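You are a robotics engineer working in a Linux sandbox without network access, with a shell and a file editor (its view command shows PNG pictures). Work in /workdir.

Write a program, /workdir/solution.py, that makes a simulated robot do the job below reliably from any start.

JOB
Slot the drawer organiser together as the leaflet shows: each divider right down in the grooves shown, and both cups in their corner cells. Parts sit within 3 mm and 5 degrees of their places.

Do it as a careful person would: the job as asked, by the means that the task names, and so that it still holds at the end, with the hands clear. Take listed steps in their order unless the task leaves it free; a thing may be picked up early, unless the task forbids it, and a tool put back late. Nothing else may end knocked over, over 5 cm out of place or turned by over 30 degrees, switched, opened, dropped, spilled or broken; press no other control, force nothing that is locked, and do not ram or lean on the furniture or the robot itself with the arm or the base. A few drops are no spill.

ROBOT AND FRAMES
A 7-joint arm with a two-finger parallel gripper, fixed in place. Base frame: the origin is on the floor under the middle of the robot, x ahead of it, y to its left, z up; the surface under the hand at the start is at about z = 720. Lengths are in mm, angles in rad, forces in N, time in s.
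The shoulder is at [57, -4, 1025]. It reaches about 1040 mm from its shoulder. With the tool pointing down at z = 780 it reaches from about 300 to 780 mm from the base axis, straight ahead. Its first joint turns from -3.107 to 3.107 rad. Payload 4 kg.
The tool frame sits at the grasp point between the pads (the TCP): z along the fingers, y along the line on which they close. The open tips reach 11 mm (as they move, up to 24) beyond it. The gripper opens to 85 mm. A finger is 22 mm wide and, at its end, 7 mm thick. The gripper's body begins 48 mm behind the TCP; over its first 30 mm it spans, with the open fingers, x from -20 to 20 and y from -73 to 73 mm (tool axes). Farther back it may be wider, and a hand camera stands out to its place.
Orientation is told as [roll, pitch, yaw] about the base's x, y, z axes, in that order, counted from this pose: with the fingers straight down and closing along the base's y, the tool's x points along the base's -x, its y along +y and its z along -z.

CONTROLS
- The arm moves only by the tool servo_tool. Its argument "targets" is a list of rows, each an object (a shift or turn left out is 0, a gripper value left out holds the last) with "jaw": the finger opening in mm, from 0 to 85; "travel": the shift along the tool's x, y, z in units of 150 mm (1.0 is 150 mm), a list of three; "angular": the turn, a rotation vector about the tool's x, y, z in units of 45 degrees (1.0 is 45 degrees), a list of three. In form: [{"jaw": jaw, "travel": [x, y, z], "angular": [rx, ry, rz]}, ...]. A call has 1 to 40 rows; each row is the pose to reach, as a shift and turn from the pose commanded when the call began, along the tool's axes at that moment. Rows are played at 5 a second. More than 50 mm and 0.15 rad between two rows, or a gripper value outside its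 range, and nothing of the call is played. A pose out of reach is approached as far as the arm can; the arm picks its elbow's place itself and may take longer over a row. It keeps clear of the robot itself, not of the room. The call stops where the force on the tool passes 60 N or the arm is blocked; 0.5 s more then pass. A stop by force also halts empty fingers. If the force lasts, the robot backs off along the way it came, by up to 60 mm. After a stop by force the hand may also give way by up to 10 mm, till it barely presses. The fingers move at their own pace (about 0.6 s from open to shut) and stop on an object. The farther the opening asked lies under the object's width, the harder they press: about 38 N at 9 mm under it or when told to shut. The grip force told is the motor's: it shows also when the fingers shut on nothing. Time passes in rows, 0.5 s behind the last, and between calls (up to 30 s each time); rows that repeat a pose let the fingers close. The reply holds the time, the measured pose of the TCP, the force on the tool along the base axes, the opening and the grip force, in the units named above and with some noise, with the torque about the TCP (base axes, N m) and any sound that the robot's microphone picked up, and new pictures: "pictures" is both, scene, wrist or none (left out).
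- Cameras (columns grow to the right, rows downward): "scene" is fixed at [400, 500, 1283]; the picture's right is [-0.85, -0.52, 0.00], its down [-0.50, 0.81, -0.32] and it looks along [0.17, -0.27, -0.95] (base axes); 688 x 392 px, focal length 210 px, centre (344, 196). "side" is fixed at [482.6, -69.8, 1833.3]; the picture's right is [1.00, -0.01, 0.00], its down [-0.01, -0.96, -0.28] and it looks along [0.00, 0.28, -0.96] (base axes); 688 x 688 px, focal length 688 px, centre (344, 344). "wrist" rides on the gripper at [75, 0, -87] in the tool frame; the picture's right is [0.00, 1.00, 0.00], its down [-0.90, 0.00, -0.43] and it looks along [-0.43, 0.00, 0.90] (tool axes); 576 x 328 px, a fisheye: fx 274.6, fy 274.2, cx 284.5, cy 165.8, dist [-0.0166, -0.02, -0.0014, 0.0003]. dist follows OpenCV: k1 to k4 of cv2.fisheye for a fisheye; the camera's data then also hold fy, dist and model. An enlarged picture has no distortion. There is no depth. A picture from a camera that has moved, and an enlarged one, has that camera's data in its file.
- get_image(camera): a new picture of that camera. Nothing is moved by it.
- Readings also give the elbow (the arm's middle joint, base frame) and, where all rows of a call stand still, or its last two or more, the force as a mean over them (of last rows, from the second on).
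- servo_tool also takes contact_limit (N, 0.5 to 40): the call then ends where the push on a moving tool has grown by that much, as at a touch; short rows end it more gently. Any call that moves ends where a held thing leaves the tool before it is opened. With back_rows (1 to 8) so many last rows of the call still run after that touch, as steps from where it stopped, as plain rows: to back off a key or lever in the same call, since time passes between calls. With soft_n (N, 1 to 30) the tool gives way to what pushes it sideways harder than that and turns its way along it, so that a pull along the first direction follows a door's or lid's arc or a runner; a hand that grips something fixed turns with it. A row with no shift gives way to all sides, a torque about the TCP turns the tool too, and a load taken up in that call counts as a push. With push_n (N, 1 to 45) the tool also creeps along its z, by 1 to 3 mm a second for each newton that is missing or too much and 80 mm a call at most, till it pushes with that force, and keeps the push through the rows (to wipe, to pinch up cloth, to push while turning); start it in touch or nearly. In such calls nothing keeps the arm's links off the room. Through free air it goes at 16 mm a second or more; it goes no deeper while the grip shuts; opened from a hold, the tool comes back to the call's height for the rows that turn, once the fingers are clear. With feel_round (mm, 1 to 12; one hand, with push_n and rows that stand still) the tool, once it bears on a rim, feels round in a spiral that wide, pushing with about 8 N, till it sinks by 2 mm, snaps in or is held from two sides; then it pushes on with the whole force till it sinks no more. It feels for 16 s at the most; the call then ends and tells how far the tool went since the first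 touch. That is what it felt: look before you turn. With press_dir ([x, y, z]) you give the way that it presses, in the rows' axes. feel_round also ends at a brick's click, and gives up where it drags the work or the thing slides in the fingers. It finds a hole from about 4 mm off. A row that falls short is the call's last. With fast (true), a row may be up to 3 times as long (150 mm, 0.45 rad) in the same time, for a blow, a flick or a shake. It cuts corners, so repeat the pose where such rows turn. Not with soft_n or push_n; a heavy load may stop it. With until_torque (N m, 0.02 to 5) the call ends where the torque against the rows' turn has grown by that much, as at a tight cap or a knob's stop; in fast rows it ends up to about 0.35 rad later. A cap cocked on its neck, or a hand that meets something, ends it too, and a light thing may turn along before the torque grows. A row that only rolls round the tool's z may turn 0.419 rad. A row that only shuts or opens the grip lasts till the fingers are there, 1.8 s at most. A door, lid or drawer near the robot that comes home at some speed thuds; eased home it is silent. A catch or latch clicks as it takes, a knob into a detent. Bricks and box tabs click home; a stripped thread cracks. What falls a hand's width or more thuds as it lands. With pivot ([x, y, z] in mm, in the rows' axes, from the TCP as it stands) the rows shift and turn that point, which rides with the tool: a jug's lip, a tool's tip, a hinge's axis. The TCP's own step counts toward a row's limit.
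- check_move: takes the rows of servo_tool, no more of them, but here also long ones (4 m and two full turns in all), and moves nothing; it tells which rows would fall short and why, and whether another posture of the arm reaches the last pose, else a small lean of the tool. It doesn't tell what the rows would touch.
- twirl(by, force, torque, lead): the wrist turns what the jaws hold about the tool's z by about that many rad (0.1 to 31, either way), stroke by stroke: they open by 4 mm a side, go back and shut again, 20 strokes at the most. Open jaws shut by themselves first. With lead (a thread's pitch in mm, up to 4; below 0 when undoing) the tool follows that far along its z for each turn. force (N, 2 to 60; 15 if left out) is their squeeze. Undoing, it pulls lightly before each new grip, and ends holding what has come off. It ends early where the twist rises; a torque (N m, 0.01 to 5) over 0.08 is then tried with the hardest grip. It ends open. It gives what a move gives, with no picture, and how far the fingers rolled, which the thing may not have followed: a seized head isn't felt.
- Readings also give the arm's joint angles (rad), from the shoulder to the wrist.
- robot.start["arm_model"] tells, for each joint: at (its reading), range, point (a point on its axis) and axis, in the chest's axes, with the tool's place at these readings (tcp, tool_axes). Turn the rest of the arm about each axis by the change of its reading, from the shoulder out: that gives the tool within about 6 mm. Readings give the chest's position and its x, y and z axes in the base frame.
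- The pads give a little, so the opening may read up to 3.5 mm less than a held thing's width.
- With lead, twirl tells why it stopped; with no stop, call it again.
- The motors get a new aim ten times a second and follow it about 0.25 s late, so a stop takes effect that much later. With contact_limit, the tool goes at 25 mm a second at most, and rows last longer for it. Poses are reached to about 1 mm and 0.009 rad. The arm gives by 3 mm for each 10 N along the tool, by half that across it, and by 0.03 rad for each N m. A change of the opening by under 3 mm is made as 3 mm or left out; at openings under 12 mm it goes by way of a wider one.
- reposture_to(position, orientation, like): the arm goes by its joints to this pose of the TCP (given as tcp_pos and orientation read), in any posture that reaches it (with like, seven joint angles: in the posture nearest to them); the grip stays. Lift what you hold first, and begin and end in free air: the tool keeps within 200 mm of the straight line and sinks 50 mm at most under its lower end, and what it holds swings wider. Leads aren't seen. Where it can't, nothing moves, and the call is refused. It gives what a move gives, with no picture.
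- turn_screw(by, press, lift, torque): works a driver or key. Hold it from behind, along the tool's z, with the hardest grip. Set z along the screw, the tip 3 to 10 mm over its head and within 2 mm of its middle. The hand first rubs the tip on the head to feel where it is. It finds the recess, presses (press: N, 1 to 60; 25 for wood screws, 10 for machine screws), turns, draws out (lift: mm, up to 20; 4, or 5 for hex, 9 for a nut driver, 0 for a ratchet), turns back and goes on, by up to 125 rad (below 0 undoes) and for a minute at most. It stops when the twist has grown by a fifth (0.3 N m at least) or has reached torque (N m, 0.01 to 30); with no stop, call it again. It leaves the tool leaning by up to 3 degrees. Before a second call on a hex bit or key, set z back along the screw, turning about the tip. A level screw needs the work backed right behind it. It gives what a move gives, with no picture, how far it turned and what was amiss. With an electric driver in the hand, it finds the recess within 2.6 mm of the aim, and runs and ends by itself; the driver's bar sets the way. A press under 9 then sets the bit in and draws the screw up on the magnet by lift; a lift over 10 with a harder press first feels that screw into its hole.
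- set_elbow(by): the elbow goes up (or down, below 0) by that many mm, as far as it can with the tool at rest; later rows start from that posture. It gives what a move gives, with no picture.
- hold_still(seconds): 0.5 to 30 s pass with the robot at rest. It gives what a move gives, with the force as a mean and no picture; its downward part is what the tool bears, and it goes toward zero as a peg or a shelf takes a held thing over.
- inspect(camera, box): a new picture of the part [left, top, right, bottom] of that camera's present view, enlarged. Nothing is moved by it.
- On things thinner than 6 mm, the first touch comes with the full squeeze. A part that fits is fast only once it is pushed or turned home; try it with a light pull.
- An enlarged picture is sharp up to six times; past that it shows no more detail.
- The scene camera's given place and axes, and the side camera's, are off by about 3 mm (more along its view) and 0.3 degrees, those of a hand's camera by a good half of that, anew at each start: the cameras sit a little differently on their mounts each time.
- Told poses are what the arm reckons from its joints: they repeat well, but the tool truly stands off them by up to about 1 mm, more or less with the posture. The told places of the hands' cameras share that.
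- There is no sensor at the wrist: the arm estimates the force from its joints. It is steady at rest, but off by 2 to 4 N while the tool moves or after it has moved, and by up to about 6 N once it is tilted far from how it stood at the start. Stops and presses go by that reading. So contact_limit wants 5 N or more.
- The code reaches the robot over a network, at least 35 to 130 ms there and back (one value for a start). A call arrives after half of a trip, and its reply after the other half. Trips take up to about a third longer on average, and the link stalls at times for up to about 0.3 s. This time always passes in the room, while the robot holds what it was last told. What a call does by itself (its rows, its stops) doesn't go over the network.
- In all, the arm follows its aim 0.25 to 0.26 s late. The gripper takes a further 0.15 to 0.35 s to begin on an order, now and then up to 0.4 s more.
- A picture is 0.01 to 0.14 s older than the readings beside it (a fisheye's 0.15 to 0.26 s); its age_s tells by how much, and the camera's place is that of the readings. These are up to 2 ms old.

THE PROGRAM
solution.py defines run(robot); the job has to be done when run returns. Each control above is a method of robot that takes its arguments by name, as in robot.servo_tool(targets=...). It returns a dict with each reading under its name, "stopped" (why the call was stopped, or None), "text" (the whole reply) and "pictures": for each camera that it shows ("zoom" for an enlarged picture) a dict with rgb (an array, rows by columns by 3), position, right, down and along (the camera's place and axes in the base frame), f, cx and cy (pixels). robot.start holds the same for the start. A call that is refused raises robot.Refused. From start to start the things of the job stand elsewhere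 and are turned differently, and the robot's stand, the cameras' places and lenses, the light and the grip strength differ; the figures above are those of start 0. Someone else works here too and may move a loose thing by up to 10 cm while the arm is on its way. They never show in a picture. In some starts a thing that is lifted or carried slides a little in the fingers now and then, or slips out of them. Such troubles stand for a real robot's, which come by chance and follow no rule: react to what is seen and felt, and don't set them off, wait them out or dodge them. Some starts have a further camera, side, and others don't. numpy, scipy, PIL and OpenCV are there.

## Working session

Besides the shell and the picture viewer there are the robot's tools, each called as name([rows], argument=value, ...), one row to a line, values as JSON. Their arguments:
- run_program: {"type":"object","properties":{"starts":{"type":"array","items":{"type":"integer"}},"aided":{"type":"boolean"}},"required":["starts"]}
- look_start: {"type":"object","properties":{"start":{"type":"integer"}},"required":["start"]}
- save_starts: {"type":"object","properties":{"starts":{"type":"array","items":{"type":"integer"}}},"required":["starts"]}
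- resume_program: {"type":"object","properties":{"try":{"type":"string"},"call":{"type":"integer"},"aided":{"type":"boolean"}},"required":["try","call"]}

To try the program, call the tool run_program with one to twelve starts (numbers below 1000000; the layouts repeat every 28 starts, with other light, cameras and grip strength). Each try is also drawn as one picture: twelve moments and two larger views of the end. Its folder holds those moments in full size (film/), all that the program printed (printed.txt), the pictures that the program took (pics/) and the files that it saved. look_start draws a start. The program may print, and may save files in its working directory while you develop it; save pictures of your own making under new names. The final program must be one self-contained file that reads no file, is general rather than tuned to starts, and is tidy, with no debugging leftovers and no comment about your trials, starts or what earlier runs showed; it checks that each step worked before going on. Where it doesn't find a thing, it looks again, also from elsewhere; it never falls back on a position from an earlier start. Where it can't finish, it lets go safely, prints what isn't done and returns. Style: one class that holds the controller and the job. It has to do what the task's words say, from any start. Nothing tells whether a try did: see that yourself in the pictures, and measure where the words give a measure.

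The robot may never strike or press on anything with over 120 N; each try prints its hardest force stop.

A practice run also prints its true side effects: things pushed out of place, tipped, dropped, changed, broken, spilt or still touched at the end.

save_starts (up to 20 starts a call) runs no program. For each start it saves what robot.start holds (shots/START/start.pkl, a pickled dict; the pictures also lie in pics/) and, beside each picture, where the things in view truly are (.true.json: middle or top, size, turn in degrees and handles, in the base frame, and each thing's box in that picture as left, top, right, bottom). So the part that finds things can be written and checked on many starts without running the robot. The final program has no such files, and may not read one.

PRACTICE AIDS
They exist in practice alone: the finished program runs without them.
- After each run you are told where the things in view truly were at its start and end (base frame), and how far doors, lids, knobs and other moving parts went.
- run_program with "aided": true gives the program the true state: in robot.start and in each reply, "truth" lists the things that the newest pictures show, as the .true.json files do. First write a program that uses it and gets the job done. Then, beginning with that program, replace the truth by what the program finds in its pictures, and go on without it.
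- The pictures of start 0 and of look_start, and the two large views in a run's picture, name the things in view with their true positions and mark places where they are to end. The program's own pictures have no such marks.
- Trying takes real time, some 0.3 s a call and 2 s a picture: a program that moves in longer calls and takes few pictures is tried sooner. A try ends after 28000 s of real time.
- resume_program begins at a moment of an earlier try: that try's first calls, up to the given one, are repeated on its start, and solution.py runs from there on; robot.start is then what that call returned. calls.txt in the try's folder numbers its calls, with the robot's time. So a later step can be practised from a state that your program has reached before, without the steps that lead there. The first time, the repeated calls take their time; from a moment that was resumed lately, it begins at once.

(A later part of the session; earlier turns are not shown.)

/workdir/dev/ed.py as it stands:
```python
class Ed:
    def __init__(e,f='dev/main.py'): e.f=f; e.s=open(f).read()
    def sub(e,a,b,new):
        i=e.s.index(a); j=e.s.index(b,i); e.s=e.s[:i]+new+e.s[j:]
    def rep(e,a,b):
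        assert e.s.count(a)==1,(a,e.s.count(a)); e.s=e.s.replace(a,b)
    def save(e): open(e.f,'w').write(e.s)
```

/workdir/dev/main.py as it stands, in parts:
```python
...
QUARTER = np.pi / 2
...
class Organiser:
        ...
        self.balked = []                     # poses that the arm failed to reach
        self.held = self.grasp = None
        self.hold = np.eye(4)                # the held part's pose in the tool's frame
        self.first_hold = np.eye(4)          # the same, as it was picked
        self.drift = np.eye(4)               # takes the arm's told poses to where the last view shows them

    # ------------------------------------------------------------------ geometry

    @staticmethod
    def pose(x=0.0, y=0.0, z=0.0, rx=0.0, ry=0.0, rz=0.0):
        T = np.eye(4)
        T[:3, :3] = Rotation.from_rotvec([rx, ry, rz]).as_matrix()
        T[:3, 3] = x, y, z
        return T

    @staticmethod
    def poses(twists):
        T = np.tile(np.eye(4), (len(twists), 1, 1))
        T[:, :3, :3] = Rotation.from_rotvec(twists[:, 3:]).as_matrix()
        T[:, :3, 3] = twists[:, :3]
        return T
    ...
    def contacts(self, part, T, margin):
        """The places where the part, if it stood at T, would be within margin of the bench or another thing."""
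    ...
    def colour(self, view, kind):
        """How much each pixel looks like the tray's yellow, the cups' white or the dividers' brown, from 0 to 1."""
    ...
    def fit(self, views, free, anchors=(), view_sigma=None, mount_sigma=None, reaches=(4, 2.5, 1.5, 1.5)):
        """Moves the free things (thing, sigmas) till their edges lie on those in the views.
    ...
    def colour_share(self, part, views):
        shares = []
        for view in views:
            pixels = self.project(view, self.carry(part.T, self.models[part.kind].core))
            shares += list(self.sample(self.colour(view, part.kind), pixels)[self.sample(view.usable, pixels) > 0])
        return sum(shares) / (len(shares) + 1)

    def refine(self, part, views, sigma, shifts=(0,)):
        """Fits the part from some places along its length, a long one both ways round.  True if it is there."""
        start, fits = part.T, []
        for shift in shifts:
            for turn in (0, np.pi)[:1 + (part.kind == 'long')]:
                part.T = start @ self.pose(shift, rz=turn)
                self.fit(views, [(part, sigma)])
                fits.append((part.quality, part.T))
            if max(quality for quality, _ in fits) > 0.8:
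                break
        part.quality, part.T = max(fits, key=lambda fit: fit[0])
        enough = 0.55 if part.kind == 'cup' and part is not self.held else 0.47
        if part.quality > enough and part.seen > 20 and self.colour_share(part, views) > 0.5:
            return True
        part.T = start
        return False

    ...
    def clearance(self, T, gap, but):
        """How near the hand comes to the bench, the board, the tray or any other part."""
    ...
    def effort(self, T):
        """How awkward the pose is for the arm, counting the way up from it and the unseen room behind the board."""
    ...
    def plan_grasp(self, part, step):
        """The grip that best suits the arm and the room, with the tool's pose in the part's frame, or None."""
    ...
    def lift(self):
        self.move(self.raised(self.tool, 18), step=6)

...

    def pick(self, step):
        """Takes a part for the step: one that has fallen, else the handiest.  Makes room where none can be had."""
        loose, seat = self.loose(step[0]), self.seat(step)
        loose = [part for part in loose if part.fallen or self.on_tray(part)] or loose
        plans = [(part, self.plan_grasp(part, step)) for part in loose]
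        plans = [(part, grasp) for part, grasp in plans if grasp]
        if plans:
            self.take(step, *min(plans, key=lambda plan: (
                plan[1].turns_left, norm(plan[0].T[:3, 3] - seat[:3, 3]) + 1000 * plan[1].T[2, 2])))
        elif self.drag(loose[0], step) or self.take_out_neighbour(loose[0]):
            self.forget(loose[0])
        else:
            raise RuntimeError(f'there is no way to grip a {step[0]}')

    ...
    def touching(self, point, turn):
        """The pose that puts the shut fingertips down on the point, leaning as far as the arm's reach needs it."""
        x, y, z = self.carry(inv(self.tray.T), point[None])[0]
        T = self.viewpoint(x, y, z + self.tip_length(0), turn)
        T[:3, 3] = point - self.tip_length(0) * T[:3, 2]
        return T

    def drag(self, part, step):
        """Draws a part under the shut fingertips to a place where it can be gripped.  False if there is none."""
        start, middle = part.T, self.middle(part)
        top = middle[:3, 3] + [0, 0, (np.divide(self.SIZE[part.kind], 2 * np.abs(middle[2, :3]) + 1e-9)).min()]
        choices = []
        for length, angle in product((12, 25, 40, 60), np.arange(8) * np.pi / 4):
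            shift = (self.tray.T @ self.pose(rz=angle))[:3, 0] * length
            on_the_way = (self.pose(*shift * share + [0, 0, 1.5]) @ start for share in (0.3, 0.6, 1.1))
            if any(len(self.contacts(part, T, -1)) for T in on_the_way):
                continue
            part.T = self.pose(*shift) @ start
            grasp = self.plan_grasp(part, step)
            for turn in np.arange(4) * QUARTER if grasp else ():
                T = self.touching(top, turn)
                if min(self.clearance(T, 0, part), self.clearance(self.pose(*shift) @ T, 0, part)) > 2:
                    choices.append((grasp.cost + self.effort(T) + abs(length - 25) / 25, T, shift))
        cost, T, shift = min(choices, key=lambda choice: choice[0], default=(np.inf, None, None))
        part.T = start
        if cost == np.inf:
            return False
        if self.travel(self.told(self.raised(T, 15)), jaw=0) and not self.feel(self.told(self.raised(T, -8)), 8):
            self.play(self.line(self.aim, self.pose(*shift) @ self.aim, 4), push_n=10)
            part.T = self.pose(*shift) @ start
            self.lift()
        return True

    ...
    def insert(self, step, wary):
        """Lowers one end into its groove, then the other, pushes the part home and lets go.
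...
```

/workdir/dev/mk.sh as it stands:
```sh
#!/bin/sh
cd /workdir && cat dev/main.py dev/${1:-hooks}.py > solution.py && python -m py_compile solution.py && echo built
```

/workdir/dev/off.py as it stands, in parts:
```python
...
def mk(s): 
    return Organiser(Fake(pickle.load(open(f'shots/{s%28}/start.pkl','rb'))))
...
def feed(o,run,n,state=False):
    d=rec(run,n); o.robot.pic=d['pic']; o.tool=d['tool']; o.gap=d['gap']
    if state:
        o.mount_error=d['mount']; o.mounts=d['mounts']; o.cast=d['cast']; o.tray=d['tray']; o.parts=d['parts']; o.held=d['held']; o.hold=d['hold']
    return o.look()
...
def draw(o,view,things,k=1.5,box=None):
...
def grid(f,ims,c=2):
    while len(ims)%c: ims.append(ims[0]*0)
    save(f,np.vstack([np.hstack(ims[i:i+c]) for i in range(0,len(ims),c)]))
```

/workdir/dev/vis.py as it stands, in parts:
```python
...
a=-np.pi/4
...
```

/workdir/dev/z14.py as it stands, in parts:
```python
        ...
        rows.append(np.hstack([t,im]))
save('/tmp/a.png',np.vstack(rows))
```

run_program(starts=[206,207,208,209,210,211,212,213,214,215], aided=true)

```text
start 206: the program ran to its end; ended at 570 s after 268 calls; force stops 0; side effects: none; picture: runs/027_start206/film.png
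truly, at the start (base frame, mm): long divider middle [368.0, 241.0, 752.0], turned -45.0 degrees; cross divider middle [302.0, 497.0, 752.0], turned -45.0 degrees; square cup middle [245.0, 711.0, 747.0], turned -131.0 degrees; long divider middle [558.0, 431.0, 752.0], turned -45.0 degrees; cross divider middle [624.0, 175.0, 752.0], turned -45.0 degrees; square cup middle [750.0, 134.0, 759.0], turned -45.0 degrees; short divider middle [308.0, 576.0, 752.0], turned -45.0 degrees; short divider middle [226.0, 495.0, 752.0], turned -45.0 degrees; short divider middle [704.0, 180.0, 752.0], turned -45.0 degrees; short divider middle [622.0, 99.0, 752.0], turned -45.0 degrees; short divider middle [661.0, 60.0, 752.0], turned -45.0 degrees; bamboo drawer tray middle [463.0, 336.0, 754.0], turned -45.0 degrees; organiser kit board middle [463.0, 336.0, 732.0], turned -45.0 degrees
truly, at the end (base frame, mm): long divider middle [441.0, 313.0, 757.0], turned -45.0 degrees; cross divider middle [544.0, 258.0, 757.0], turned -45.0 degrees; square cup middle [245.0, 711.0, 747.0], turned -131.0 degrees; long divider middle [488.0, 360.0, 757.0], turned -45.0 degrees; cross divider middle [500.0, 301.0, 757.0], turned -45.0 degrees; square cup middle [750.0, 135.0, 759.0], turned -45.0 degrees; short divider middle [430.0, 464.0, 757.0], turned -45.0 degrees; short divider middle [468.0, 426.0, 757.0], turned -45.0 degrees; short divider middle [507.0, 387.0, 757.0], turned -45.0 degrees; short divider middle [422.0, 379.0, 757.0], turned -45.0 degrees; short divider middle [337.0, 371.0, 757.0], turned -45.0 degrees; bamboo drawer tray middle [464.0, 336.0, 754.0], turned -45.0 degrees; organiser kit board middle [463.0, 336.0, 732.0], turned -45.0 degrees; organiser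 leaflet middle [690.0, 568.0, 853.0], turned -38.0 degrees
truly, parts that move: vice handle turns from 0 (shut) to 4900 (open) degrees: 0 at the start, 0 to 0 on the way, 0 at the end
DROP ('short', -5, 66.2) call 150
seek short v47 (209 61 -25 up 0.00 -0.00 -1.00) q 0.91 15s
seek short v50 (209 61 -25 up -0.00 0.00 -1.00) q 0.85 28s
DROP ('short', -60, 0) call 193
seek short v60 (97 -2 -23 up 0.99 0.08 -0.12) q 0.48 91s
seek short v63 (90 2 -10 up 1.00 0.00 0.00) q 0.85 50s
setdown short (-263 -122 -25 up -0.00 0.00 -1.00) call 223
Stopped: dev: enough.
tilts []
placed 9 views 78 real 573

start 207: the program ran to its end; ended at 692 s after 325 calls; force stops 0; side effects: none; picture: runs/027_start207/film.png
truly, at the start (base frame, mm): long divider middle [475.0, 206.0, 752.0], turned -45.0 degrees; cross divider middle [408.0, 462.0, 752.0], turned -45.0 degrees; square cup middle [399.0, 639.0, 759.0], turned -40.0 degrees; long divider middle [664.0, 395.0, 752.0], turned -45.0 degrees; cross divider middle [730.0, 139.0, 752.0], turned -45.0 degrees; square cup middle [940.0, 80.0, 753.0], turned 141.0 degrees; short divider middle [414.0, 541.0, 752.0], turned -45.0 degrees; short divider middle [332.0, 460.0, 752.0], turned -45.0 degrees; short divider middle [810.0, 145.0, 752.0], turned -45.0 degrees; short divider middle [728.0, 63.0, 752.0], turned -45.0 degrees; short divider middle [767.0, 25.0, 752.0], turned -45.0 degrees; bamboo drawer tray middle [569.0, 300.0, 754.0], turned -45.0 degrees; organiser kit board middle [569.0, 300.0, 732.0], turned -45.0 degrees
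truly, at the end (base frame, mm): long divider middle [547.0, 278.0, 757.0], turned -45.0 degrees; cross divider middle [650.0, 222.0, 757.0], turned -45.0 degrees; square cup middle [399.0, 639.0, 759.0], turned -40.0 degrees; long divider middle [593.0, 325.0, 757.0], turned -45.0 degrees; cross divider middle [606.0, 266.0, 757.0], turned -45.0 degrees; square cup middle [941.0, 80.0, 753.0], turned 140.0 degrees; short divider middle [536.0, 429.0, 757.0], turned -45.0 degrees; short divider middle [574.0, 390.0, 757.0], turned -45.0 degrees; short divider middle [528.0, 344.0, 757.0], turned -44.0 degrees; short divider middle [613.0, 351.0, 757.0], turned -45.0 degrees; short divider middle [442.0, 335.0, 757.0], turned -45.0 degrees; bamboo drawer tray middle [570.0, 301.0, 754.0], turned -45.0 degrees; organiser kit board middle [570.0, 301.0, 732.0], turned -45.0 degrees; organiser leaflet middle [741.0, 559.0, 853.0], turned -42.0 degrees
truly, parts that move: vice handle turns from 0 (shut) to 4900 (open) degrees: 0 at the start, 0 to 0 on the way, 0 at the end
NOINSERT ('cross', 112.1, 0) view 30 call 102
DROP ('short', -115, 66.2) call 137
seek short v42 (-164 72 -23 up 0.12 0.02 0.99) q 0.49 99s
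seek short v45 (-159 74 -10 up 1.00 -0.00 0.00) q 0.85 32s
setdown short (-284 -116 -25 up -0.00 0.00 -1.00) call 165
SLID 50 short 1.00 1.8
NOINSERT ('short', -115, 66.2) view 50 call 176
DROP ('short', -60, 0) call 253
seek short v74 (297 59 -35 up 0.01 0.88 0.47) q 0.60 55s
seek short v77 (297 59 -35 up 0.02 0.88 0.47) q 0.82 13s
setdown short (-264 -128 -25 up 0.00 0.00 1.00) call 280
Stopped: dev: enough.
tilts [('squar', 16), ('short', 180), ('short', 180)]
placed 9 views 91 real 704

start 208: the program ran to its end; ended at 688 s after 300 calls; force stops 0; side effects: none; picture: runs/027_start208/film.png
truly, at the start (base frame, mm): long divider middle [439.0, 100.0, 752.0], turned -45.0 degrees; cross divider middle [373.0, 356.0, 752.0], turned -45.0 degrees; square cup middle [300.0, 543.0, 754.0], turned 128.0 degrees; long divider middle [629.0, 289.0, 752.0], turned -45.0 degrees; cross divider middle [695.0, 33.0, 752.0], turned -45.0 degrees; square cup middle [872.0, 23.0, 759.0], turned 20.0 degrees; short divider middle [378.0, 435.0, 752.0], turned -45.0 degrees; short divider middle [297.0, 353.0, 752.0], turned -45.0 degrees; short divider middle [774.0, 39.0, 752.0], turned -45.0 degrees; short divider middle [693.0, -43.0, 752.0], turned -45.0 degrees; short divider middle [732.0, -81.0, 752.0], turned -45.0 degrees
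truly, at the end (base frame, mm): long divider middle [511.0, 172.0, 757.0], turned -45.0 degrees; cross divider middle [614.0, 116.0, 757.0], turned -45.0 degrees; square cup middle [300.0, 544.0, 754.0], turned 129.0 degrees; long divider middle [558.0, 219.0, 757.0], turned -45.0 degrees; cross divider middle [571.0, 159.0, 757.0], turned -45.0 degrees; square cup middle [872.0, 23.0, 759.0], turned 20.0 degrees; short divider middle [500.0, 323.0, 757.0], turned -45.0 degrees; short divider middle [539.0, 284.0, 757.0], turned -45.0 degrees; short divider middle [578.0, 245.0, 757.0], turned -45.0 degrees; short divider middle [493.0, 238.0, 757.0], turned -45.0 degrees; short divider middle [407.0, 230.0, 757.0], turned 135.0 degrees; bamboo drawer tray middle [535.0, 195.0, 754.0], turned -45.0 degrees; organiser kit board middle [534.0, 194.0, 732.0], turned -45.0 degrees; organiser leaflet middle [778.0, 384.0, 853.0], turned -44.0 degrees
truly, parts that move: vice handle turns from 0 (shut) to 4900 (open) degrees: 0 at the start, 0 to 0 on the way, 0 at the end
DROP ('short', -5, 66.2) call 150
seek short v47 (153 63 6 up 0.57 0.08 0.82) q 0.79 18s
seek short v50 (153 63 7 up 0.57 -0.09 -0.82) q 0.82 35s
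DROP ('short', -115, -66.2) call 214
seek short v66 (19 -54 -15 up -0.76 -0.65 0.01) q 0.88 23s
seek short v69 (19 -57 -19 up 0.71 -0.71 0.00) q 0.81 34s
drag True (19 -57 -19 up 0.71 -0.71 0.00) -> (10 -66 -19 up 0.71 -0.71 0.00) call 231
FORGET short (10 -66 -19 up 0.71 -0.71 0.00) view 69 call 231
NOPICK ('short', -115, -66.2) 69
seek short v72 (21 -62 -12 up 0.50 0.86 0.10) q 0.73 95s
seek short v75 (19 -57 -18 up -0.71 0.70 -0.01) q 0.88 26s
setdown short (-363 -121 -42 up -0.00 -1.00 0.00) call 260
setdown short (-245 -128 -25 up 0.00 0.00 1.00) call 276
Stopped: dev: enough.
tilts [('squar', 19)]
placed 9 views 85 real 721

start 209: the program ran to its end; ended at 498 s after 250 calls; force stops 0; side effects: none; picture: runs/027_start209/film.png
truly, at the start (base frame, mm): long divider middle [333.0, 206.0, 752.0], turned -45.0 degrees; cross divider middle [267.0, 462.0, 752.0], turned -45.0 degrees; square cup middle [259.0, 638.0, 759.0], turned 92.0 degrees; long divider middle [523.0, 395.0, 752.0], turned -45.0 degrees; cross divider middle [589.0, 139.0, 752.0], turned -45.0 degrees; square cup middle [734.0, 83.0, 759.0], turned -131.0 degrees; short divider middle [272.0, 541.0, 752.0], turned -45.0 degrees; short divider middle [191.0, 460.0, 752.0], turned -45.0 degrees; short divider middle [668.0, 145.0, 752.0], turned -45.0 degrees; short divider middle [587.0, 64.0, 752.0], turned -45.0 degrees; short divider middle [626.0, 25.0, 752.0], turned -45.0 degrees; bamboo drawer tray middle [428.0, 300.0, 754.0], turned -45.0 degrees; organiser kit board middle [428.0, 300.0, 732.0], turned -45.0 degrees
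truly, at the end (base frame, mm): long divider middle [406.0, 278.0, 757.0], turned -45.0 degrees; cross divider middle [508.0, 222.0, 757.0], turned -45.0 degrees; square cup middle [259.0, 638.0, 759.0], turned 92.0 degrees; long divider middle [453.0, 324.0, 757.0], turned -45.0 degrees; cross divider middle [465.0, 266.0, 757.0], turned -45.0 degrees; square cup middle [734.0, 83.0, 759.0], turned -131.0 degrees; short divider middle [394.0, 429.0, 757.0], turned -45.0 degrees; short divider middle [433.0, 390.0, 757.0], turned -45.0 degrees; short divider middle [472.0, 351.0, 757.0], turned -45.0 degrees; short divider middle [387.0, 344.0, 757.0], turned -45.0 degrees; short divider middle [301.0, 336.0, 757.0], turned -45.0 degrees; bamboo drawer tray middle [429.0, 301.0, 754.0], turned -45.0 degrees; organiser kit board middle [428.0, 301.0, 732.0], turned -45.0 degrees; organiser leaflet middle [674.0, 540.0, 853.0], turned -52.0 degrees
truly, parts that move: vice handle turns from 0 (shut) to 4900 (open) degrees: 0 at the start, 0 to 0 on the way, 0 at the end
DROP ('short', -5, 66.2) call 150
seek short v47 (248 60 -25 up -0.03 -0.00 1.00) q 0.83 11s
seek short v50 (248 60 -25 up -0.00 0.00 -1.00) q 0.80 24s
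DROP ('short', -60, 0) call 193
seek short v60 (249 -50 -25 up 0.00 0.00 -1.00) q 0.80 10s
seek short v63 (249 -51 -25 up 0.00 -0.00 1.00) q 0.78 20s
Stopped: dev: enough.
tilts []
placed 9 views 75 real 426

start 210: the program ran to its end; ended at 592 s after 295 calls; force stops 0; side effects: none; picture: runs/027_start210/film.png
truly, at the start (base frame, mm): long divider middle [439.0, 241.0, 752.0], turned -45.0 degrees; cross divider middle [373.0, 497.0, 752.0], turned -45.0 degrees; square cup middle [289.0, 683.0, 753.0], turned -62.0 degrees; long divider middle [629.0, 431.0, 752.0], turned -45.0 degrees; cross divider middle [695.0, 175.0, 752.0], turned -45.0 degrees; square cup middle [890.0, 146.0, 759.0], turned 25.0 degrees; short divider middle [378.0, 576.0, 752.0], turned -45.0 degrees; short divider middle [297.0, 495.0, 752.0], turned -45.0 degrees; short divider middle [774.0, 180.0, 752.0], turned -45.0 degrees; short divider middle [693.0, 99.0, 752.0], turned -45.0 degrees; short divider middle [732.0, 60.0, 752.0], turned -45.0 degrees
truly, at the end (base frame, mm): long divider middle [511.0, 313.0, 757.0], turned -45.0 degrees; cross divider middle [614.0, 258.0, 757.0], turned -45.0 degrees; square cup middle [289.0, 684.0, 753.0], turned -61.0 degrees; long divider middle [558.0, 360.0, 757.0], turned -45.0 degrees; cross divider middle [570.0, 301.0, 757.0], turned -45.0 degrees; square cup middle [890.0, 146.0, 759.0], turned 25.0 degrees; short divider middle [500.0, 465.0, 757.0], turned -45.0 degrees; short divider middle [539.0, 426.0, 757.0], turned -45.0 degrees; short divider middle [578.0, 387.0, 757.0], turned -45.0 degrees; short divider middle [492.0, 380.0, 757.0], turned -45.0 degrees; short divider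 middle [407.0, 372.0, 757.0], turned -45.0 degrees; bamboo drawer tray middle [535.0, 336.0, 754.0], turned -45.0 degrees; organiser kit board middle [534.0, 336.0, 732.0], turned -45.0 degrees; organiser leaflet middle [773.0, 520.0, 853.0], turned -49.0 degrees
truly, parts that move: vice handle turns from 0 (shut) to 4900 (open) degrees: 0 at the start, 0 to 0 on the way, 0 at the end
DROP ('short', -60, 66.2) call 129
seek short v41 (-148 4 -10 up 1.00 0.00 0.00) q 0.94 14s
seek short v44 (-148 4 -10 up -1.00 -0.00 -0.00) q 0.90 38s
setdown short (-239 -126 -25 up -0.00 0.00 -1.00) call 159
NOINSERT ('short', -5, 66.2) view 58 call 197
DROP ('short', -60, 0) call 237
seek short v72 (-12 -6 6 up -0.60 0.34 -0.72) q 0.81 21s
seek short v75 (-12 -6 6 up -0.61 0.34 -0.72) q 0.80 41s
Stopped: dev: enough.
tilts [('squar', 17)]
placed 9 views 87 real 533

start 211: the program ran to its end; ended at 194 s after 59 calls; force stops 0; side effects: none; picture: runs/027_start211/film.png
truly, at the start (base frame, mm): long divider middle [475.0, 206.0, 752.0], turned -45.0 degrees; cross divider middle [408.0, 462.0, 752.0], turned -45.0 degrees; square cup middle [353.0, 607.0, 759.0], turned -132.0 degrees; long divider middle [664.0, 395.0, 752.0], turned -45.0 degrees; cross divider middle [730.0, 139.0, 752.0], turned -45.0 degrees; square cup middle [934.0, 78.0, 754.0], turned 173.0 degrees; short divider middle [414.0, 541.0, 752.0], turned -45.0 degrees; short divider middle [332.0, 460.0, 752.0], turned -45.0 degrees; short divider middle [810.0, 145.0, 752.0], turned -45.0 degrees; short divider middle [728.0, 63.0, 752.0], turned -45.0 degrees; short divider middle [767.0, 25.0, 752.0], turned -45.0 degrees; bamboo drawer tray middle [569.0, 300.0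, 754.0], turned -45.0 degrees; organiser kit board middle [569.0, 300.0, 732.0], turned -45.0 degrees
truly, at the end (base frame, mm): long divider middle [547.0, 277.0, 757.0], turned -45.0 degrees; cross divider middle [408.0, 462.0, 752.0], turned -45.0 degrees; square cup middle [353.0, 607.0, 759.0], turned -132.0 degrees; long divider middle [686.0, 416.0, 740.0], turned -45.0 degrees; cross divider middle [730.0, 139.0, 752.0], turned -45.0 degrees; square cup middle [935.0, 78.0, 754.0], turned 173.0 degrees; short divider middle [414.0, 541.0, 752.0], turned -45.0 degrees; short divider middle [332.0, 460.0, 752.0], turned -45.0 degrees; short divider middle [810.0, 145.0, 752.0], turned -45.0 degrees; short divider middle [728.0, 63.0, 752.0], turned -45.0 degrees; short divider middle [767.0, 25.0, 752.0], turned -45.0 degrees; bamboo drawer tray middle [570.0, 300.0, 754.0], turned -45.0 degrees; organiser kit board middle [569.0, 300.0, 732.0], turned -45.0 degrees; organiser leaflet middle [837.0, 482.0, 853.0], turned -60.0 degrees
STOP 44 stopped in row 3: the held thing left the tool; the commanded pose is now the measured one
SOUND 44 ['heard: thud']
seek long v17 (0 164 -37 up -0.00 -0.00 -1.00) q 0.71 145s
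seek long v20 (0 164 -37 up -0.00 -0.00 -1.00) q 0.70 72s
drag False (0 164 -37 up -0.00 -0.00 -1.00) -> (0 164 -37 up -0.00 -0.00 -1.00) call 58
NEIGHBOUR call 58
Stopped: there is no way to grip a long.
Not done: the long part at 0, 33 mm in the tray.
Not done: the cross part at 50, 0 mm in the tray.
Not done: the cross part at 112, 0 mm in the tray.
Not done: the short part at -115, 66 mm in the tray.
Not done: the short part at -60, 66 mm in the tray.
Not done: the short part at -5, 66 mm in the tray.
Not done: the short part at -60, 0 mm in the tray.
Not done: the short part at -115, -66 mm in the tray.
tilts [('long ', 180), ('squar', 13)]
placed 1 views 20 real 632

start 212: the program ran to its end; ended at 606 s after 281 calls; force stops 0; side effects: none; picture: runs/027_start212/film.png
truly, at the start (base frame, mm): long divider middle [368.0, 312.0, 752.0], turned -45.0 degrees; cross divider middle [302.0, 568.0, 752.0], turned -45.0 degrees; square cup middle [246.0, 776.0, 754.0], turned 15.0 degrees; long divider middle [558.0, 501.0, 752.0], turned -45.0 degrees; cross divider middle [624.0, 245.0, 752.0], turned -45.0 degrees; square cup middle [778.0, 177.0, 759.0], turned -97.0 degrees; short divider middle [308.0, 647.0, 752.0], turned -45.0 degrees; short divider middle [226.0, 566.0, 752.0], turned -45.0 degrees; short divider middle [704.0, 251.0, 752.0], turned -45.0 degrees; short divider middle [622.0, 170.0, 752.0], turned -45.0 degrees; short divider middle [661.0, 131.0, 752.0], turned -45.0 degrees
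truly, at the end (base frame, mm): long divider middle [440.0, 385.0, 757.0], turned -45.0 degrees; cross divider middle [543.0, 329.0, 757.0], turned -45.0 degrees; square cup middle [246.0, 776.0, 754.0], turned 16.0 degrees; long divider middle [487.0, 431.0, 757.0], turned -45.0 degrees; cross divider middle [499.0, 373.0, 757.0], turned -45.0 degrees; square cup middle [778.0, 177.0, 759.0], turned -97.0 degrees; short divider middle [429.0, 536.0, 757.0], turned -45.0 degrees; short divider middle [468.0, 497.0, 757.0], turned -45.0 degrees; short divider middle [507.0, 458.0, 757.0], turned -45.0 degrees; short divider middle [421.0, 451.0, 757.0], turned -44.0 degrees; short divider middle [335.0, 443.0, 757.0], turned -45.0 degrees; bamboo drawer tray middle [463.0, 408.0, 754.0], turned -45.0 degrees; organiser kit board middle [463.0, 407.0, 732.0], turned -45.0 degrees; organiser leaflet middle [643.0, 698.0, 853.0], turned -58.0 degrees
truly, parts that move: vice handle turns from 0 (shut) to 4900 (open) degrees: 0 at the start, 0 to 0 on the way, 0 at the end
FORGET short (-280 60 -26 up 0.00 0.00 1.00) view 32 call 101
NOPICK ('short', -115, 66.2) 32
seek short v35 (-280 59 -25 up -0.00 -0.00 1.00) q 0.76 4s
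seek short v38 (-279 59 -25 up -0.00 0.00 -1.00) q 0.79 6s
FORGET short (280 60 -25 up 0.00 -0.00 1.00) view 51 call 159
NOPICK ('short', -5, 66.2) 51
seek short v54 (281 59 -25 up 0.00 0.00 -1.00) q 0.85 13s
seek short v57 (281 59 -25 up -0.00 -0.00 1.00) q 0.81 20s
DROP ('short', -5, 66.2) call 182
seek short v61 (272 59 -13 up 0.01 -0.00 1.00) q 0.86 10s
seek short v64 (273 59 -13 up -0.00 -0.01 -1.00) q 0.87 16s
DROP ('short', -115, -66.2) call 246
seek short v80 (74 -62 7 up -0.60 -0.12 -0.79) q 0.83 25s
seek short v83 (74 -62 7 up 0.60 0.12 -0.79) q 0.86 38s
Stopped: dev: enough.
tilts [('squar', 13)]
placed 9 views 89 real 548

start 213: the program ran to its end; ended at 627 s after 296 calls; force stops 0; side effects: none; picture: runs/027_start213/film.png
truly, at the start (base frame, mm): long divider middle [404.0, 276.0, 752.0], turned -45.0 degrees; cross divider middle [337.0, 532.0, 752.0], turned -45.0 degrees; square cup middle [287.0, 749.0, 753.0], turned -55.0 degrees; long divider middle [593.0, 466.0, 752.0], turned -45.0 degrees; cross divider middle [660.0, 210.0, 752.0], turned -45.0 degrees; square cup middle [803.0, 167.0, 759.0], turned -133.0 degrees; short divider middle [343.0, 612.0, 752.0], turned -45.0 degrees; short divider middle [262.0, 530.0, 752.0], turned -45.0 degrees; short divider middle [739.0, 216.0, 752.0], turned -45.0 degrees; short divider middle [658.0, 134.0, 752.0], turned -45.0 degrees; short divider middle [697.0, 95.0, 752.0], turned -45.0 degrees; bamboo drawer tray middle [499.0, 371.0, 754.0], turned -45.0 degrees; organiser kit board middle [499.0, 371.0, 732.0], turned -45.0 degrees
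truly, at the end (base frame, mm): long divider middle [476.0, 349.0, 757.0], turned -45.0 degrees; cross divider middle [579.0, 293.0, 757.0], turned -45.0 degrees; square cup middle [287.0, 750.0, 753.0], turned -55.0 degrees; long divider middle [523.0, 395.0, 757.0], turned -45.0 degrees; cross divider middle [535.0, 337.0, 757.0], turned -45.0 degrees; square cup middle [803.0, 168.0, 759.0], turned -133.0 degrees; short divider middle [465.0, 500.0, 757.0], turned -45.0 degrees; short divider middle [504.0, 461.0, 757.0], turned -45.0 degrees; short divider middle [543.0, 422.0, 757.0], turned -45.0 degrees; short divider middle [457.0, 415.0, 757.0], turned -44.0 degrees; short divider middle [371.0, 406.0, 757.0], turned 135.0 degrees; bamboo drawer tray middle [499.0, 371.0, 754.0], turned -45.0 degrees; organiser kit board middle [499.0, 371.0, 732.0], turned -45.0 degrees; organiser leaflet middle [724.0, 537.0, 853.0], turned -48.0 degrees
truly, parts that move: vice handle turns from 0 (shut) to 4900 (open) degrees: 0 at the start, 0 to 0 on the way, 0 at the end
DROP ('short', -60, 66.2) call 129
seek short v41 (-264 -47 -25 up -0.00 0.00 -1.00) q 0.89 9s
seek short v44 (-264 -47 -25 up -0.00 0.00 -1.00) q 0.82 19s
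SLID 59 short 0.50 3.5
NOINSERT ('short', -60, 0) view 59 call 194
DROP ('short', -115, -66.2) call 229
seek short v71 (-82 -80 -14 up -0.80 -0.60 -0.00) q 0.92 23s
seek short v74 (-82 -80 -14 up -0.80 0.61 0.00) q 0.90 34s
setdown short (-248 -115 -42 up 0.00 1.00 0.00) call 256
setdown short (-197 -125 -25 up 0.00 0.00 1.00) call 272
Stopped: dev: enough.
tilts [('squar', 17)]
placed 9 views 84 real 535

start 214: the program ran to its end; ended at 754 s after 350 calls; force stops 0; side effects: none; picture: runs/027_start214/film.png
truly, at the start (base frame, mm): long divider middle [474.0, 206.0, 752.0], turned -45.0 degrees; cross divider middle [408.0, 462.0, 752.0], turned -45.0 degrees; square cup middle [364.0, 605.0, 759.0], turned 80.0 degrees; long divider middle [664.0, 395.0, 752.0], turned -45.0 degrees; cross divider middle [730.0, 139.0, 752.0], turned -45.0 degrees; square cup middle [856.0, 99.0, 759.0], turned -45.0 degrees; short divider middle [414.0, 541.0, 752.0], turned -45.0 degrees; short divider middle [332.0, 460.0, 752.0], turned -45.0 degrees; short divider middle [810.0, 145.0, 752.0], turned -45.0 degrees; short divider middle [728.0, 64.0, 752.0], turned -45.0 degrees; short divider middle [767.0, 25.0, 752.0], turned -45.0 degrees; bamboo drawer tray middle [569.0, 301.0, 754.0], turned -45.0 degrees; organiser kit board middle [569.0, 301.0, 732.0], turned -45.0 degrees
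truly, at the end (base frame, mm): long divider middle [547.0, 278.0, 757.0], turned -45.0 degrees; cross divider middle [650.0, 222.0, 757.0], turned -45.0 degrees; square cup middle [364.0, 605.0, 759.0], turned 80.0 degrees; long divider middle [594.0, 324.0, 757.0], turned -45.0 degrees; cross divider middle [606.0, 266.0, 757.0], turned -45.0 degrees; square cup middle [856.0, 99.0, 759.0], turned -45.0 degrees; short divider middle [536.0, 429.0, 757.0], turned -45.0 degrees; short divider middle [575.0, 390.0, 757.0], turned -45.0 degrees; short divider middle [613.0, 351.0, 757.0], turned -45.0 degrees; short divider middle [528.0, 344.0, 757.0], turned -46.0 degrees; short divider middle [443.0, 336.0, 757.0], turned 136.0 degrees; bamboo drawer tray middle [570.0, 301.0, 754.0], turned -45.0 degrees; organiser kit board middle [569.0, 301.0, 732.0], turned -45.0 degrees; organiser leaflet middle [761.0, 585.0, 853.0], turned -37.0 degrees
truly, parts that move: vice handle turns from 0 (shut) to 4900 (open) degrees: 0 at the start, 0 to 0 on the way, 0 at the end
SLID 28 cross 0.88 4.1
NOINSERT ('cross', 112.1, 0) view 28 call 88
SLID 47 short 1.00 2.2
NOINSERT ('short', -60, 66.2) view 47 call 150
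DROP ('short', -5, 66.2) call 185
seek short v59 (250 60 -36 up 0.02 0.92 0.40) q 0.77 34s
seek short v62 (249 61 -36 up -0.02 0.91 -0.42) q 0.78 15s
setdown short (-215 -128 -25 up -0.00 0.00 1.00) call 212
DROP ('short', -115, -66.2) call 264
seek short v80 (-31 -66 -38 up 0.20 0.98 -0.02) q 0.57 75s
seek short v83 (-29 -66 -36 up 0.05 -1.00 -0.04) q 0.60 17s
NOPICK ('short', -115, -66.2) 84
seek short v87 (-32 -64 -37 up 0.00 -1.00 0.00) q 0.62 54s
seek short v90 (-32 -64 -37 up 0.00 1.00 0.00) q 0.63 7s
setdown short (-274 -122 -42 up 0.00 1.00 0.00) call 311
setdown short (-255 -131 -25 up -0.00 0.00 1.00) call 326
Stopped: dev: enough.
tilts [('short', 180)]
placed 9 views 100 real 738

start 215: the program ran to its end; ended at 979 s after 403 calls; force stops 0; side effects: none; picture: runs/027_start215/film.png
truly, at the start (base frame, mm): long divider middle [439.0, 170.0, 752.0], turned -45.0 degrees; cross divider middle [373.0, 426.0, 752.0], turned -45.0 degrees; square cup middle [341.0, 604.0, 759.0], turned -141.0 degrees; long divider middle [629.0, 360.0, 752.0], turned -45.0 degrees; cross divider middle [695.0, 104.0, 752.0], turned -45.0 degrees; square cup middle [851.0, 54.0, 759.0], turned -17.0 degrees; short divider middle [378.0, 506.0, 752.0], turned -45.0 degrees; short divider middle [297.0, 424.0, 752.0], turned -45.0 degrees; short divider middle [774.0, 109.0, 752.0], turned -45.0 degrees; short divider middle [693.0, 28.0, 752.0], turned -45.0 degrees; short divider middle [732.0, -11.0, 752.0], turned -45.0 degrees; bamboo drawer tray middle [534.0, 265.0, 754.0], turned -45.0 degrees; organiser kit board middle [534.0, 265.0, 732.0], turned -45.0 degrees
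truly, at the end (base frame, mm): long divider middle [512.0, 243.0, 757.0], turned -45.0 degrees; cross divider middle [614.0, 187.0, 757.0], turned -45.0 degrees; square cup middle [341.0, 604.0, 759.0], turned -141.0 degrees; long divider middle [558.0, 289.0, 757.0], turned -45.0 degrees; cross divider middle [571.0, 230.0, 757.0], turned -45.0 degrees; square cup middle [852.0, 54.0, 759.0], turned -17.0 degrees; short divider middle [500.0, 394.0, 757.0], turned -45.0 degrees; short divider middle [539.0, 355.0, 757.0], turned 135.0 degrees; short divider middle [578.0, 316.0, 757.0], turned -45.0 degrees; short divider middle [493.0, 308.0, 757.0], turned -45.0 degrees; short divider middle [407.0, 301.0, 757.0], turned -45.0 degrees; bamboo drawer tray middle [535.0, 265.0, 754.0], turned -45.0 degrees; organiser kit board middle [534.0, 265.0, 732.0], turned -45.0 degrees
truly, parts that move: vice handle turns from 0 (shut) to 4900 (open) degrees: 0 at the start, 0 to 0 on the way, 0 at the end
NOINSERT ('cross', 112.1, 0) view 30 call 100
DROP ('short', -60, 66.2) call 156
seek short v48 (11 -48 18 up 0.28 -0.76 -0.59) q 0.53 74s
seek short v51 (92 0 -27 up -0.00 -0.82 0.57) q 0.53 28s
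seek short v54 (-133 71 -32 up -0.21 0.95 0.23) q 0.44 80s
seek short v57 (-136 67 -32 up 0.38 0.93 -0.01) q 0.72 37s
drag False (-136 67 -32 up 0.38 -0.93 0.01) -> (-136 67 -32 up 0.38 -0.93 0.01) call 183
NEIGHBOUR call 183
setdown short (-241 -126 -25 up 0.00 0.00 1.00) call 196
FORGET short (-136 67 -32 up 0.38 -0.93 0.01) view 59 call 196
NOPICK ('short', -60, 66.2) 59
seek short v62 (-298 -54 -33 up -0.00 0.91 -0.41) q 0.91 48s
seek short v65 (-299 -54 -34 up 0.03 0.91 -0.42) q 0.72 13s
setdown short (-332 -123 -25 up -0.00 0.00 1.00) call 224
DROP ('short', -60, 0) call 298
seek short v89 (15 3 -37 up -0.00 1.00 -0.00) q 0.70 26s
seek short v92 (15 3 -37 up -0.00 1.00 -0.00) q 0.63 9s
drag True (15 3 -37 up -0.00 -1.00 0.00) -> (-10 3 -37 up -0.00 -1.00 0.00) call 315
FORGET short (-10 3 -37 up -0.00 -1.00 0.00) view 92 call 315
NOPICK ('short', -60, 0) 92
seek short v95 (-7 3 -37 up -0.00 -1.00 -0.00) q 0.68 24s
seek short v98 (-7 3 -37 up -0.00 1.00 0.00) q 0.63 7s
setdown short (-281 -121 -42 up 0.00 -1.00 0.00) call 342
setdown short (-243 -126 -25 up -0.00 0.00 1.00) call 357
Stopped: dev: enough.
tilts [('short', 180)]
placed 9 views 114 real 994
```

```bash
cd /workdir && export OMP_NUM_THREADS=1 OPENBLAS_NUM_THREADS=1; grep -h "refine short" runs/027_start212/log.txt | cut -c1-100; grep cast runs/027_start212/log.txt; grep -h "refine" runs/02[3-7]_*/log.txt | awk '{split($5,a,"/"); k=$2" "$3; n[k]++; if(a[1]<0.6) lo[k]++; if($7<0.65) c[k]++} END{for(k in n) print k,n[k],lo[k]+0,c[k]+0}'; python3 - <<'E'
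import sys; sys.path.insert(0,'dev')
from off import *
o=mk(212); ims=[]
for n in (32,51):
    v=feed(o,'027_start212',n,True); o.board=Record(kind='board',T=o.tray.T@o.pose(z=-45))
    o.fit([v],[],[o.tray],view_sigma=(0.5,0.5,0.5,0.001,0.001,0.001))
    ims.append(draw(o,v,[p for p in o.parts if p.kind=='short'],3,(200,60,370,230)))
    ims.append(np.repeat(cv2.resize(np.uint8(o.colour(v,'short')*255),None,fx=3,fy=3)[180:690,600:1110,None],3,2))
grid('/tmp/a.png',ims,4)
E
```

```text
    refine short False q 0.99/94 col 0.49 [-280.0 59.9 -5.7 | 0.2 0.1 89.74] 
    refine short False q 0.95/111 col 0.44 [-279.5 59.4 -5.1 | -0.0 0.0 -90.02] 
    refine short True q 0.99/93 col 0.92 [-279.7 -56.1 -5.6 | -0.0 0.0 90.07] 
    refine short False q 0.99/98 col 0.42 [279.9 60.3 -4.9 | -0.1 -0.1 90.22] 
    refine short False q 0.96/103 col 0.49 [280.7 58.9 -5.1 | -0.0 -0.0 89.99] 
    refine short True q 0.77/111 col 0.56 [272.4 59.3 6.8 | 0.4 -0.4 -90.34] 
    refine short True q 0.98/100 col 0.63 [280.7 -55.7 -5.0 | 0.0 -0.0 89.90] 
    refine short True q 0.94/108 col 0.93 [335.7 -55.4 -5.0 | 0.0 -0.0 90.12] 
    refine short True q 0.81/102 col 0.96 [73.7 -74.0 22.3 | 26.2 -33.9 94.16] 
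tray [462.75 406.58 776.87  -0.     0.    -0.79] 0.79 mount [ 1.45  1.12 -5.74  0.24  0.63 -1.7 ] cast [0.01 0.02]
cup False 13 10 9
long True 117 0 1
cup True 251 1 3
cross True 111 0 5
short True 240 3 5
short False 5 0 5
```

View /tmp/a.png

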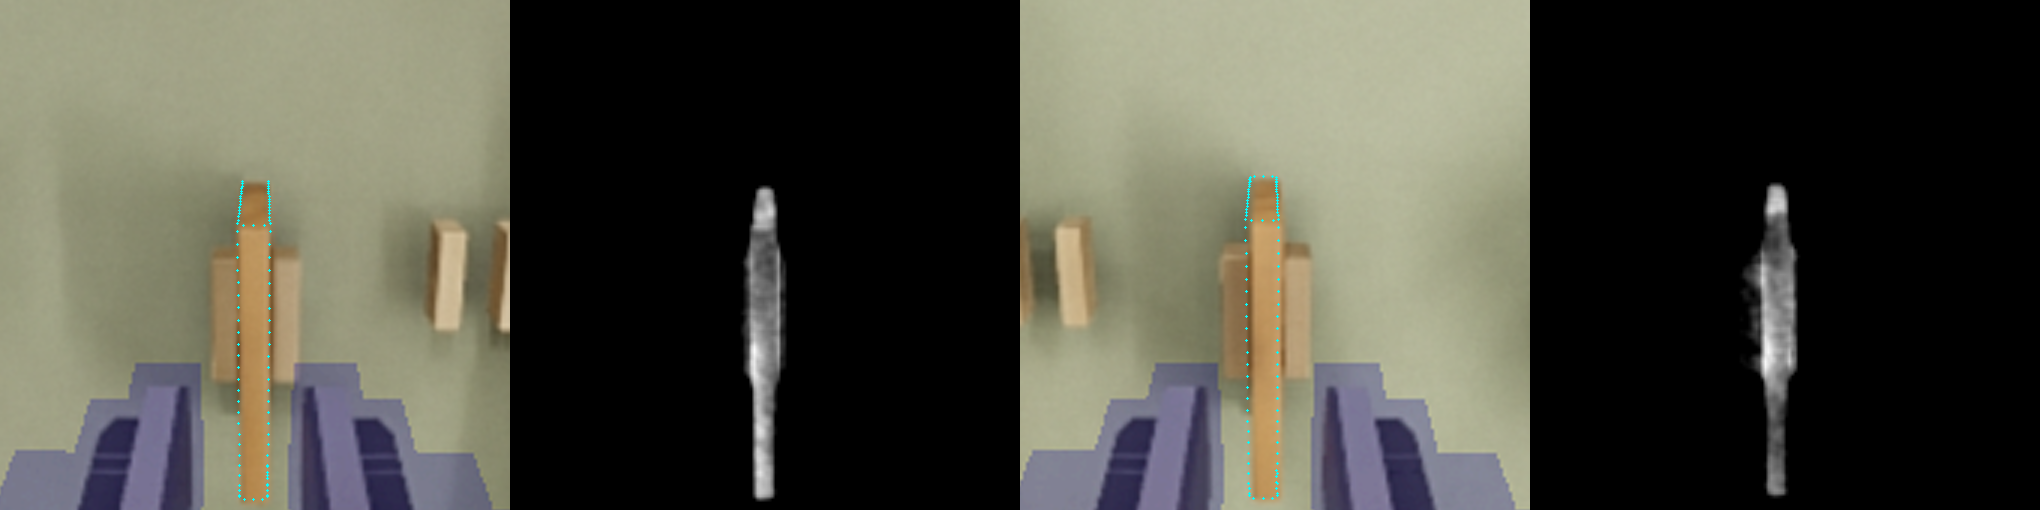

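```bash
cd /workdir && export OMP_NUM_THREADS=1 OPENBLAS_NUM_THREADS=1 && grep -H "at_home" runs/02[3-7]_*/log.txt | awk '{n++; if($5<0.6||$7<0.8||$3=="False") print} END{print n}' | sed 's/runs.//;s/.log.txt://' | cut -c1-90 | head -30
cat > dev/e13.py <<'E'
import sys; sys.path.insert(0,'dev')
from ed import Ed
e=Ed('dev/main.py')
R=e.rep
R('''        if part.quality > enough and part.seen > 20 and self.colour_share(part, views) > 0.5:
''','''        if part.quality > enough and part.seen > 20 and self.colour_share(part, views) > min(0.5, 2.2 - 2 * part.quality):
''')
R('''        enough = 0.55 if part.kind == 'cup' and part is not self.held else 0.47
        if part.quality > enough and part.seen > 20 and self.colour_share(part, views) > min(0.5, 2.2 - 2 * part.quality):
''','''        enough = 0.55 if part.kind == 'cup' and part is not self.held else 0.47
        colour = min(0.5, 2.2 - 2 * part.quality)            # very clear edges make up for a pale colour
        if part.quality > enough and part.seen > 20 and self.colour_share(part, views) > colour:
''')
R('''        plans = [(part, grasp) for part, grasp in plans if grasp]
''','''        plans = [(part, grasp) for part, grasp in plans if grasp and (grasp.turns_left < 3 or not self.on_its_head(part))]
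''')
R('''        plans = [(part, self.plan_grasp(part, step)) for part in loose]
        plans = [(part, grasp) for part, grasp in plans if grasp and (grasp.turns_left < 3 or not self.on_its_head(part))]
''','''        plans = [(part, self.plan_grasp(part, step)) for part in loose]
        plans = [(part, grasp) for part, grasp in plans if grasp and grasp.turns_left < 4 - self.on_its_head(part)]
''')
R('''    def pick(self, step):''','''    @staticmethod
    def on_its_head(part):
        return part.kind in ('long', 'cross') and part.T[2, 2] < -0.97

    def pick(self, step):''')
e.sub('    def drag(self, part, step):','        cost, T, shift = min(choices','''    def draws(self, part, step):
        """Shifts, with their costs, that bring a part to where it can be gripped or tip it over if it is on its head."""
        start, found = part.T, []
        if self.on_its_head(part):
            return [(shift @ start[:3, 3] / 3000, shift) for shift in (30 * start[:3, 1], -30 * start[:3, 1])
                    if not len(self.contacts(part, self.pose(*0.3 * shift + [0, 0, 8]) @ start, -1))]
        for length, angle in product((12, 25, 40, 60), np.arange(8) * np.pi / 4):
            shift = (self.tray.T @ self.pose(rz=angle))[:3, 0] * length
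            on_the_way = (self.pose(*shift * share + [0, 0, 1.5]) @ start for share in (0.3, 0.6, 1.1))
            if not any(len(self.contacts(part, T, -1)) for T in on_the_way):
                part.T = self.pose(*shift) @ start
                grasp = self.plan_grasp(part, step)
                found += [(grasp.cost + abs(length - 25) / 25, shift)] if grasp else []
        part.T = start
        return found

    def drag(self, part, step):
        """Draws a part along under the shut fingertips.  False if that would not help."""
        middle, choices = self.middle(part), []
        top = middle[:3, 3] + [0, 0, (np.divide(self.SIZE[part.kind], 2 * np.abs(middle[2, :3]) + 1e-9)).min()]
        for (cost, shift), turn in product(self.draws(part, step), np.arange(4) * QUARTER):
            T = self.touching(top, turn)
            if min(self.clearance(T, 0, part), self.clearance(self.pose(*shift) @ T, 0, part)) > 2:
                choices.append((cost + self.effort(T), T, shift))
''')
R('''        part.T = start
        if cost == np.inf:
''','''        if cost == np.inf:
''')
R('''            part.T = self.pose(*shift) @ start
            self.lift()
''','''            part.T = self.pose(*shift) @ part.T
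            self.lift()
''')
R("""bring a part to where it can be gripped or tip it over if it is on its head.""","""bring a part to where it can be gripped, or tip it over off its head.""")
e.save()
E
python3 dev/e13.py; awk 'length>120{print FILENAME":"NR": "length}' dev/main.py; sed -i 's/^DROPS = .*/DROPS = ()/; s/^UPTO = .*/UPTO = 3/' dev/hooks.py; sh dev/mk.sh
```

```text
023_start158    at_home True q 0.58 col 0.95 [-1.21 -1.28 -1.06 -1.13]
023_start174    at_home True q 0.58 col 0.95 [ 0.73  0.68 -1.12 -1.17]
023_start174    at_home True q 0.57 col 0.95 [1.12 1.1  1.06 1.04]
023_start174    at_home True q 0.55 col 0.98 [ 0.03 -0.03  2.08  2.03]
023_start174    at_home True q 0.57 col 0.97 [0.39 0.4  0.32 0.33]
023_start176    at_home True q 0.59 col 0.96 [-0.53 -0.53 -0.3  -0.3 ]
024_start178    at_home True q 0.55 col 0.91 [0.56 0.56 0.14 0.15]
024_start178    at_home True q 0.58 col 0.95 [-1.73 -1.8  -1.72 -1.79]
024_start180    at_home False q 0.45 col 0.96 [-0.36 -0.39 -0.4  -0.43]
024_start180    at_home False q 0.45 col 0.96 [-0.36 -0.39 -0.4  -0.43]
024_start184    at_home False q 0.49 col 0.96 [-0.67 -0.69 -0.53 -0.55]
024_start184    at_home False q 0.49 col 0.96 [-0.67 -0.69 -0.53 -0.55]
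025_start192    at_home True q 0.58 col 0.98 [0.12 0.04 2.27 2.19]
025_start195    at_home True q 0.83 col 0.72 [1.64 1.63 0.4  0.39]
025_start195    at_home True q 0.89 col 0.76 [0.9  0.89 1.15 1.14]
025_start195    at_home True q 0.88 col 0.78 [-0.84 -0.84 -0.63 -0.63]
026_start198    at_home True q 0.76 col 0.78 [-0.13 -0.18 -0.69 -0.73]
026_start205    at_home True q 0.54 col 0.96 [ 0.75  0.7  -1.74 -1.79]
027_start212    at_home True q 0.70 col 0.78 [-0.05 -0.1  -0.97 -1.01]
027_start212    at_home True q 0.93 col 0.65 [1.82 1.8  0.46 0.45]
027_start212    at_home True q 0.89 col 0.77 [ 0.64  0.64 -0.14 -0.13]
027_start212    at_home True q 0.93 col 0.73 [1.04 1.04 1.53 1.53]
027_start212    at_home True q 0.72 col 0.77 [0.68 0.68 0.39 0.39]
027_start214    at_home True q 0.58 col 0.96 [ 0.68  0.6  -1.13 -1.21]
784
built
```

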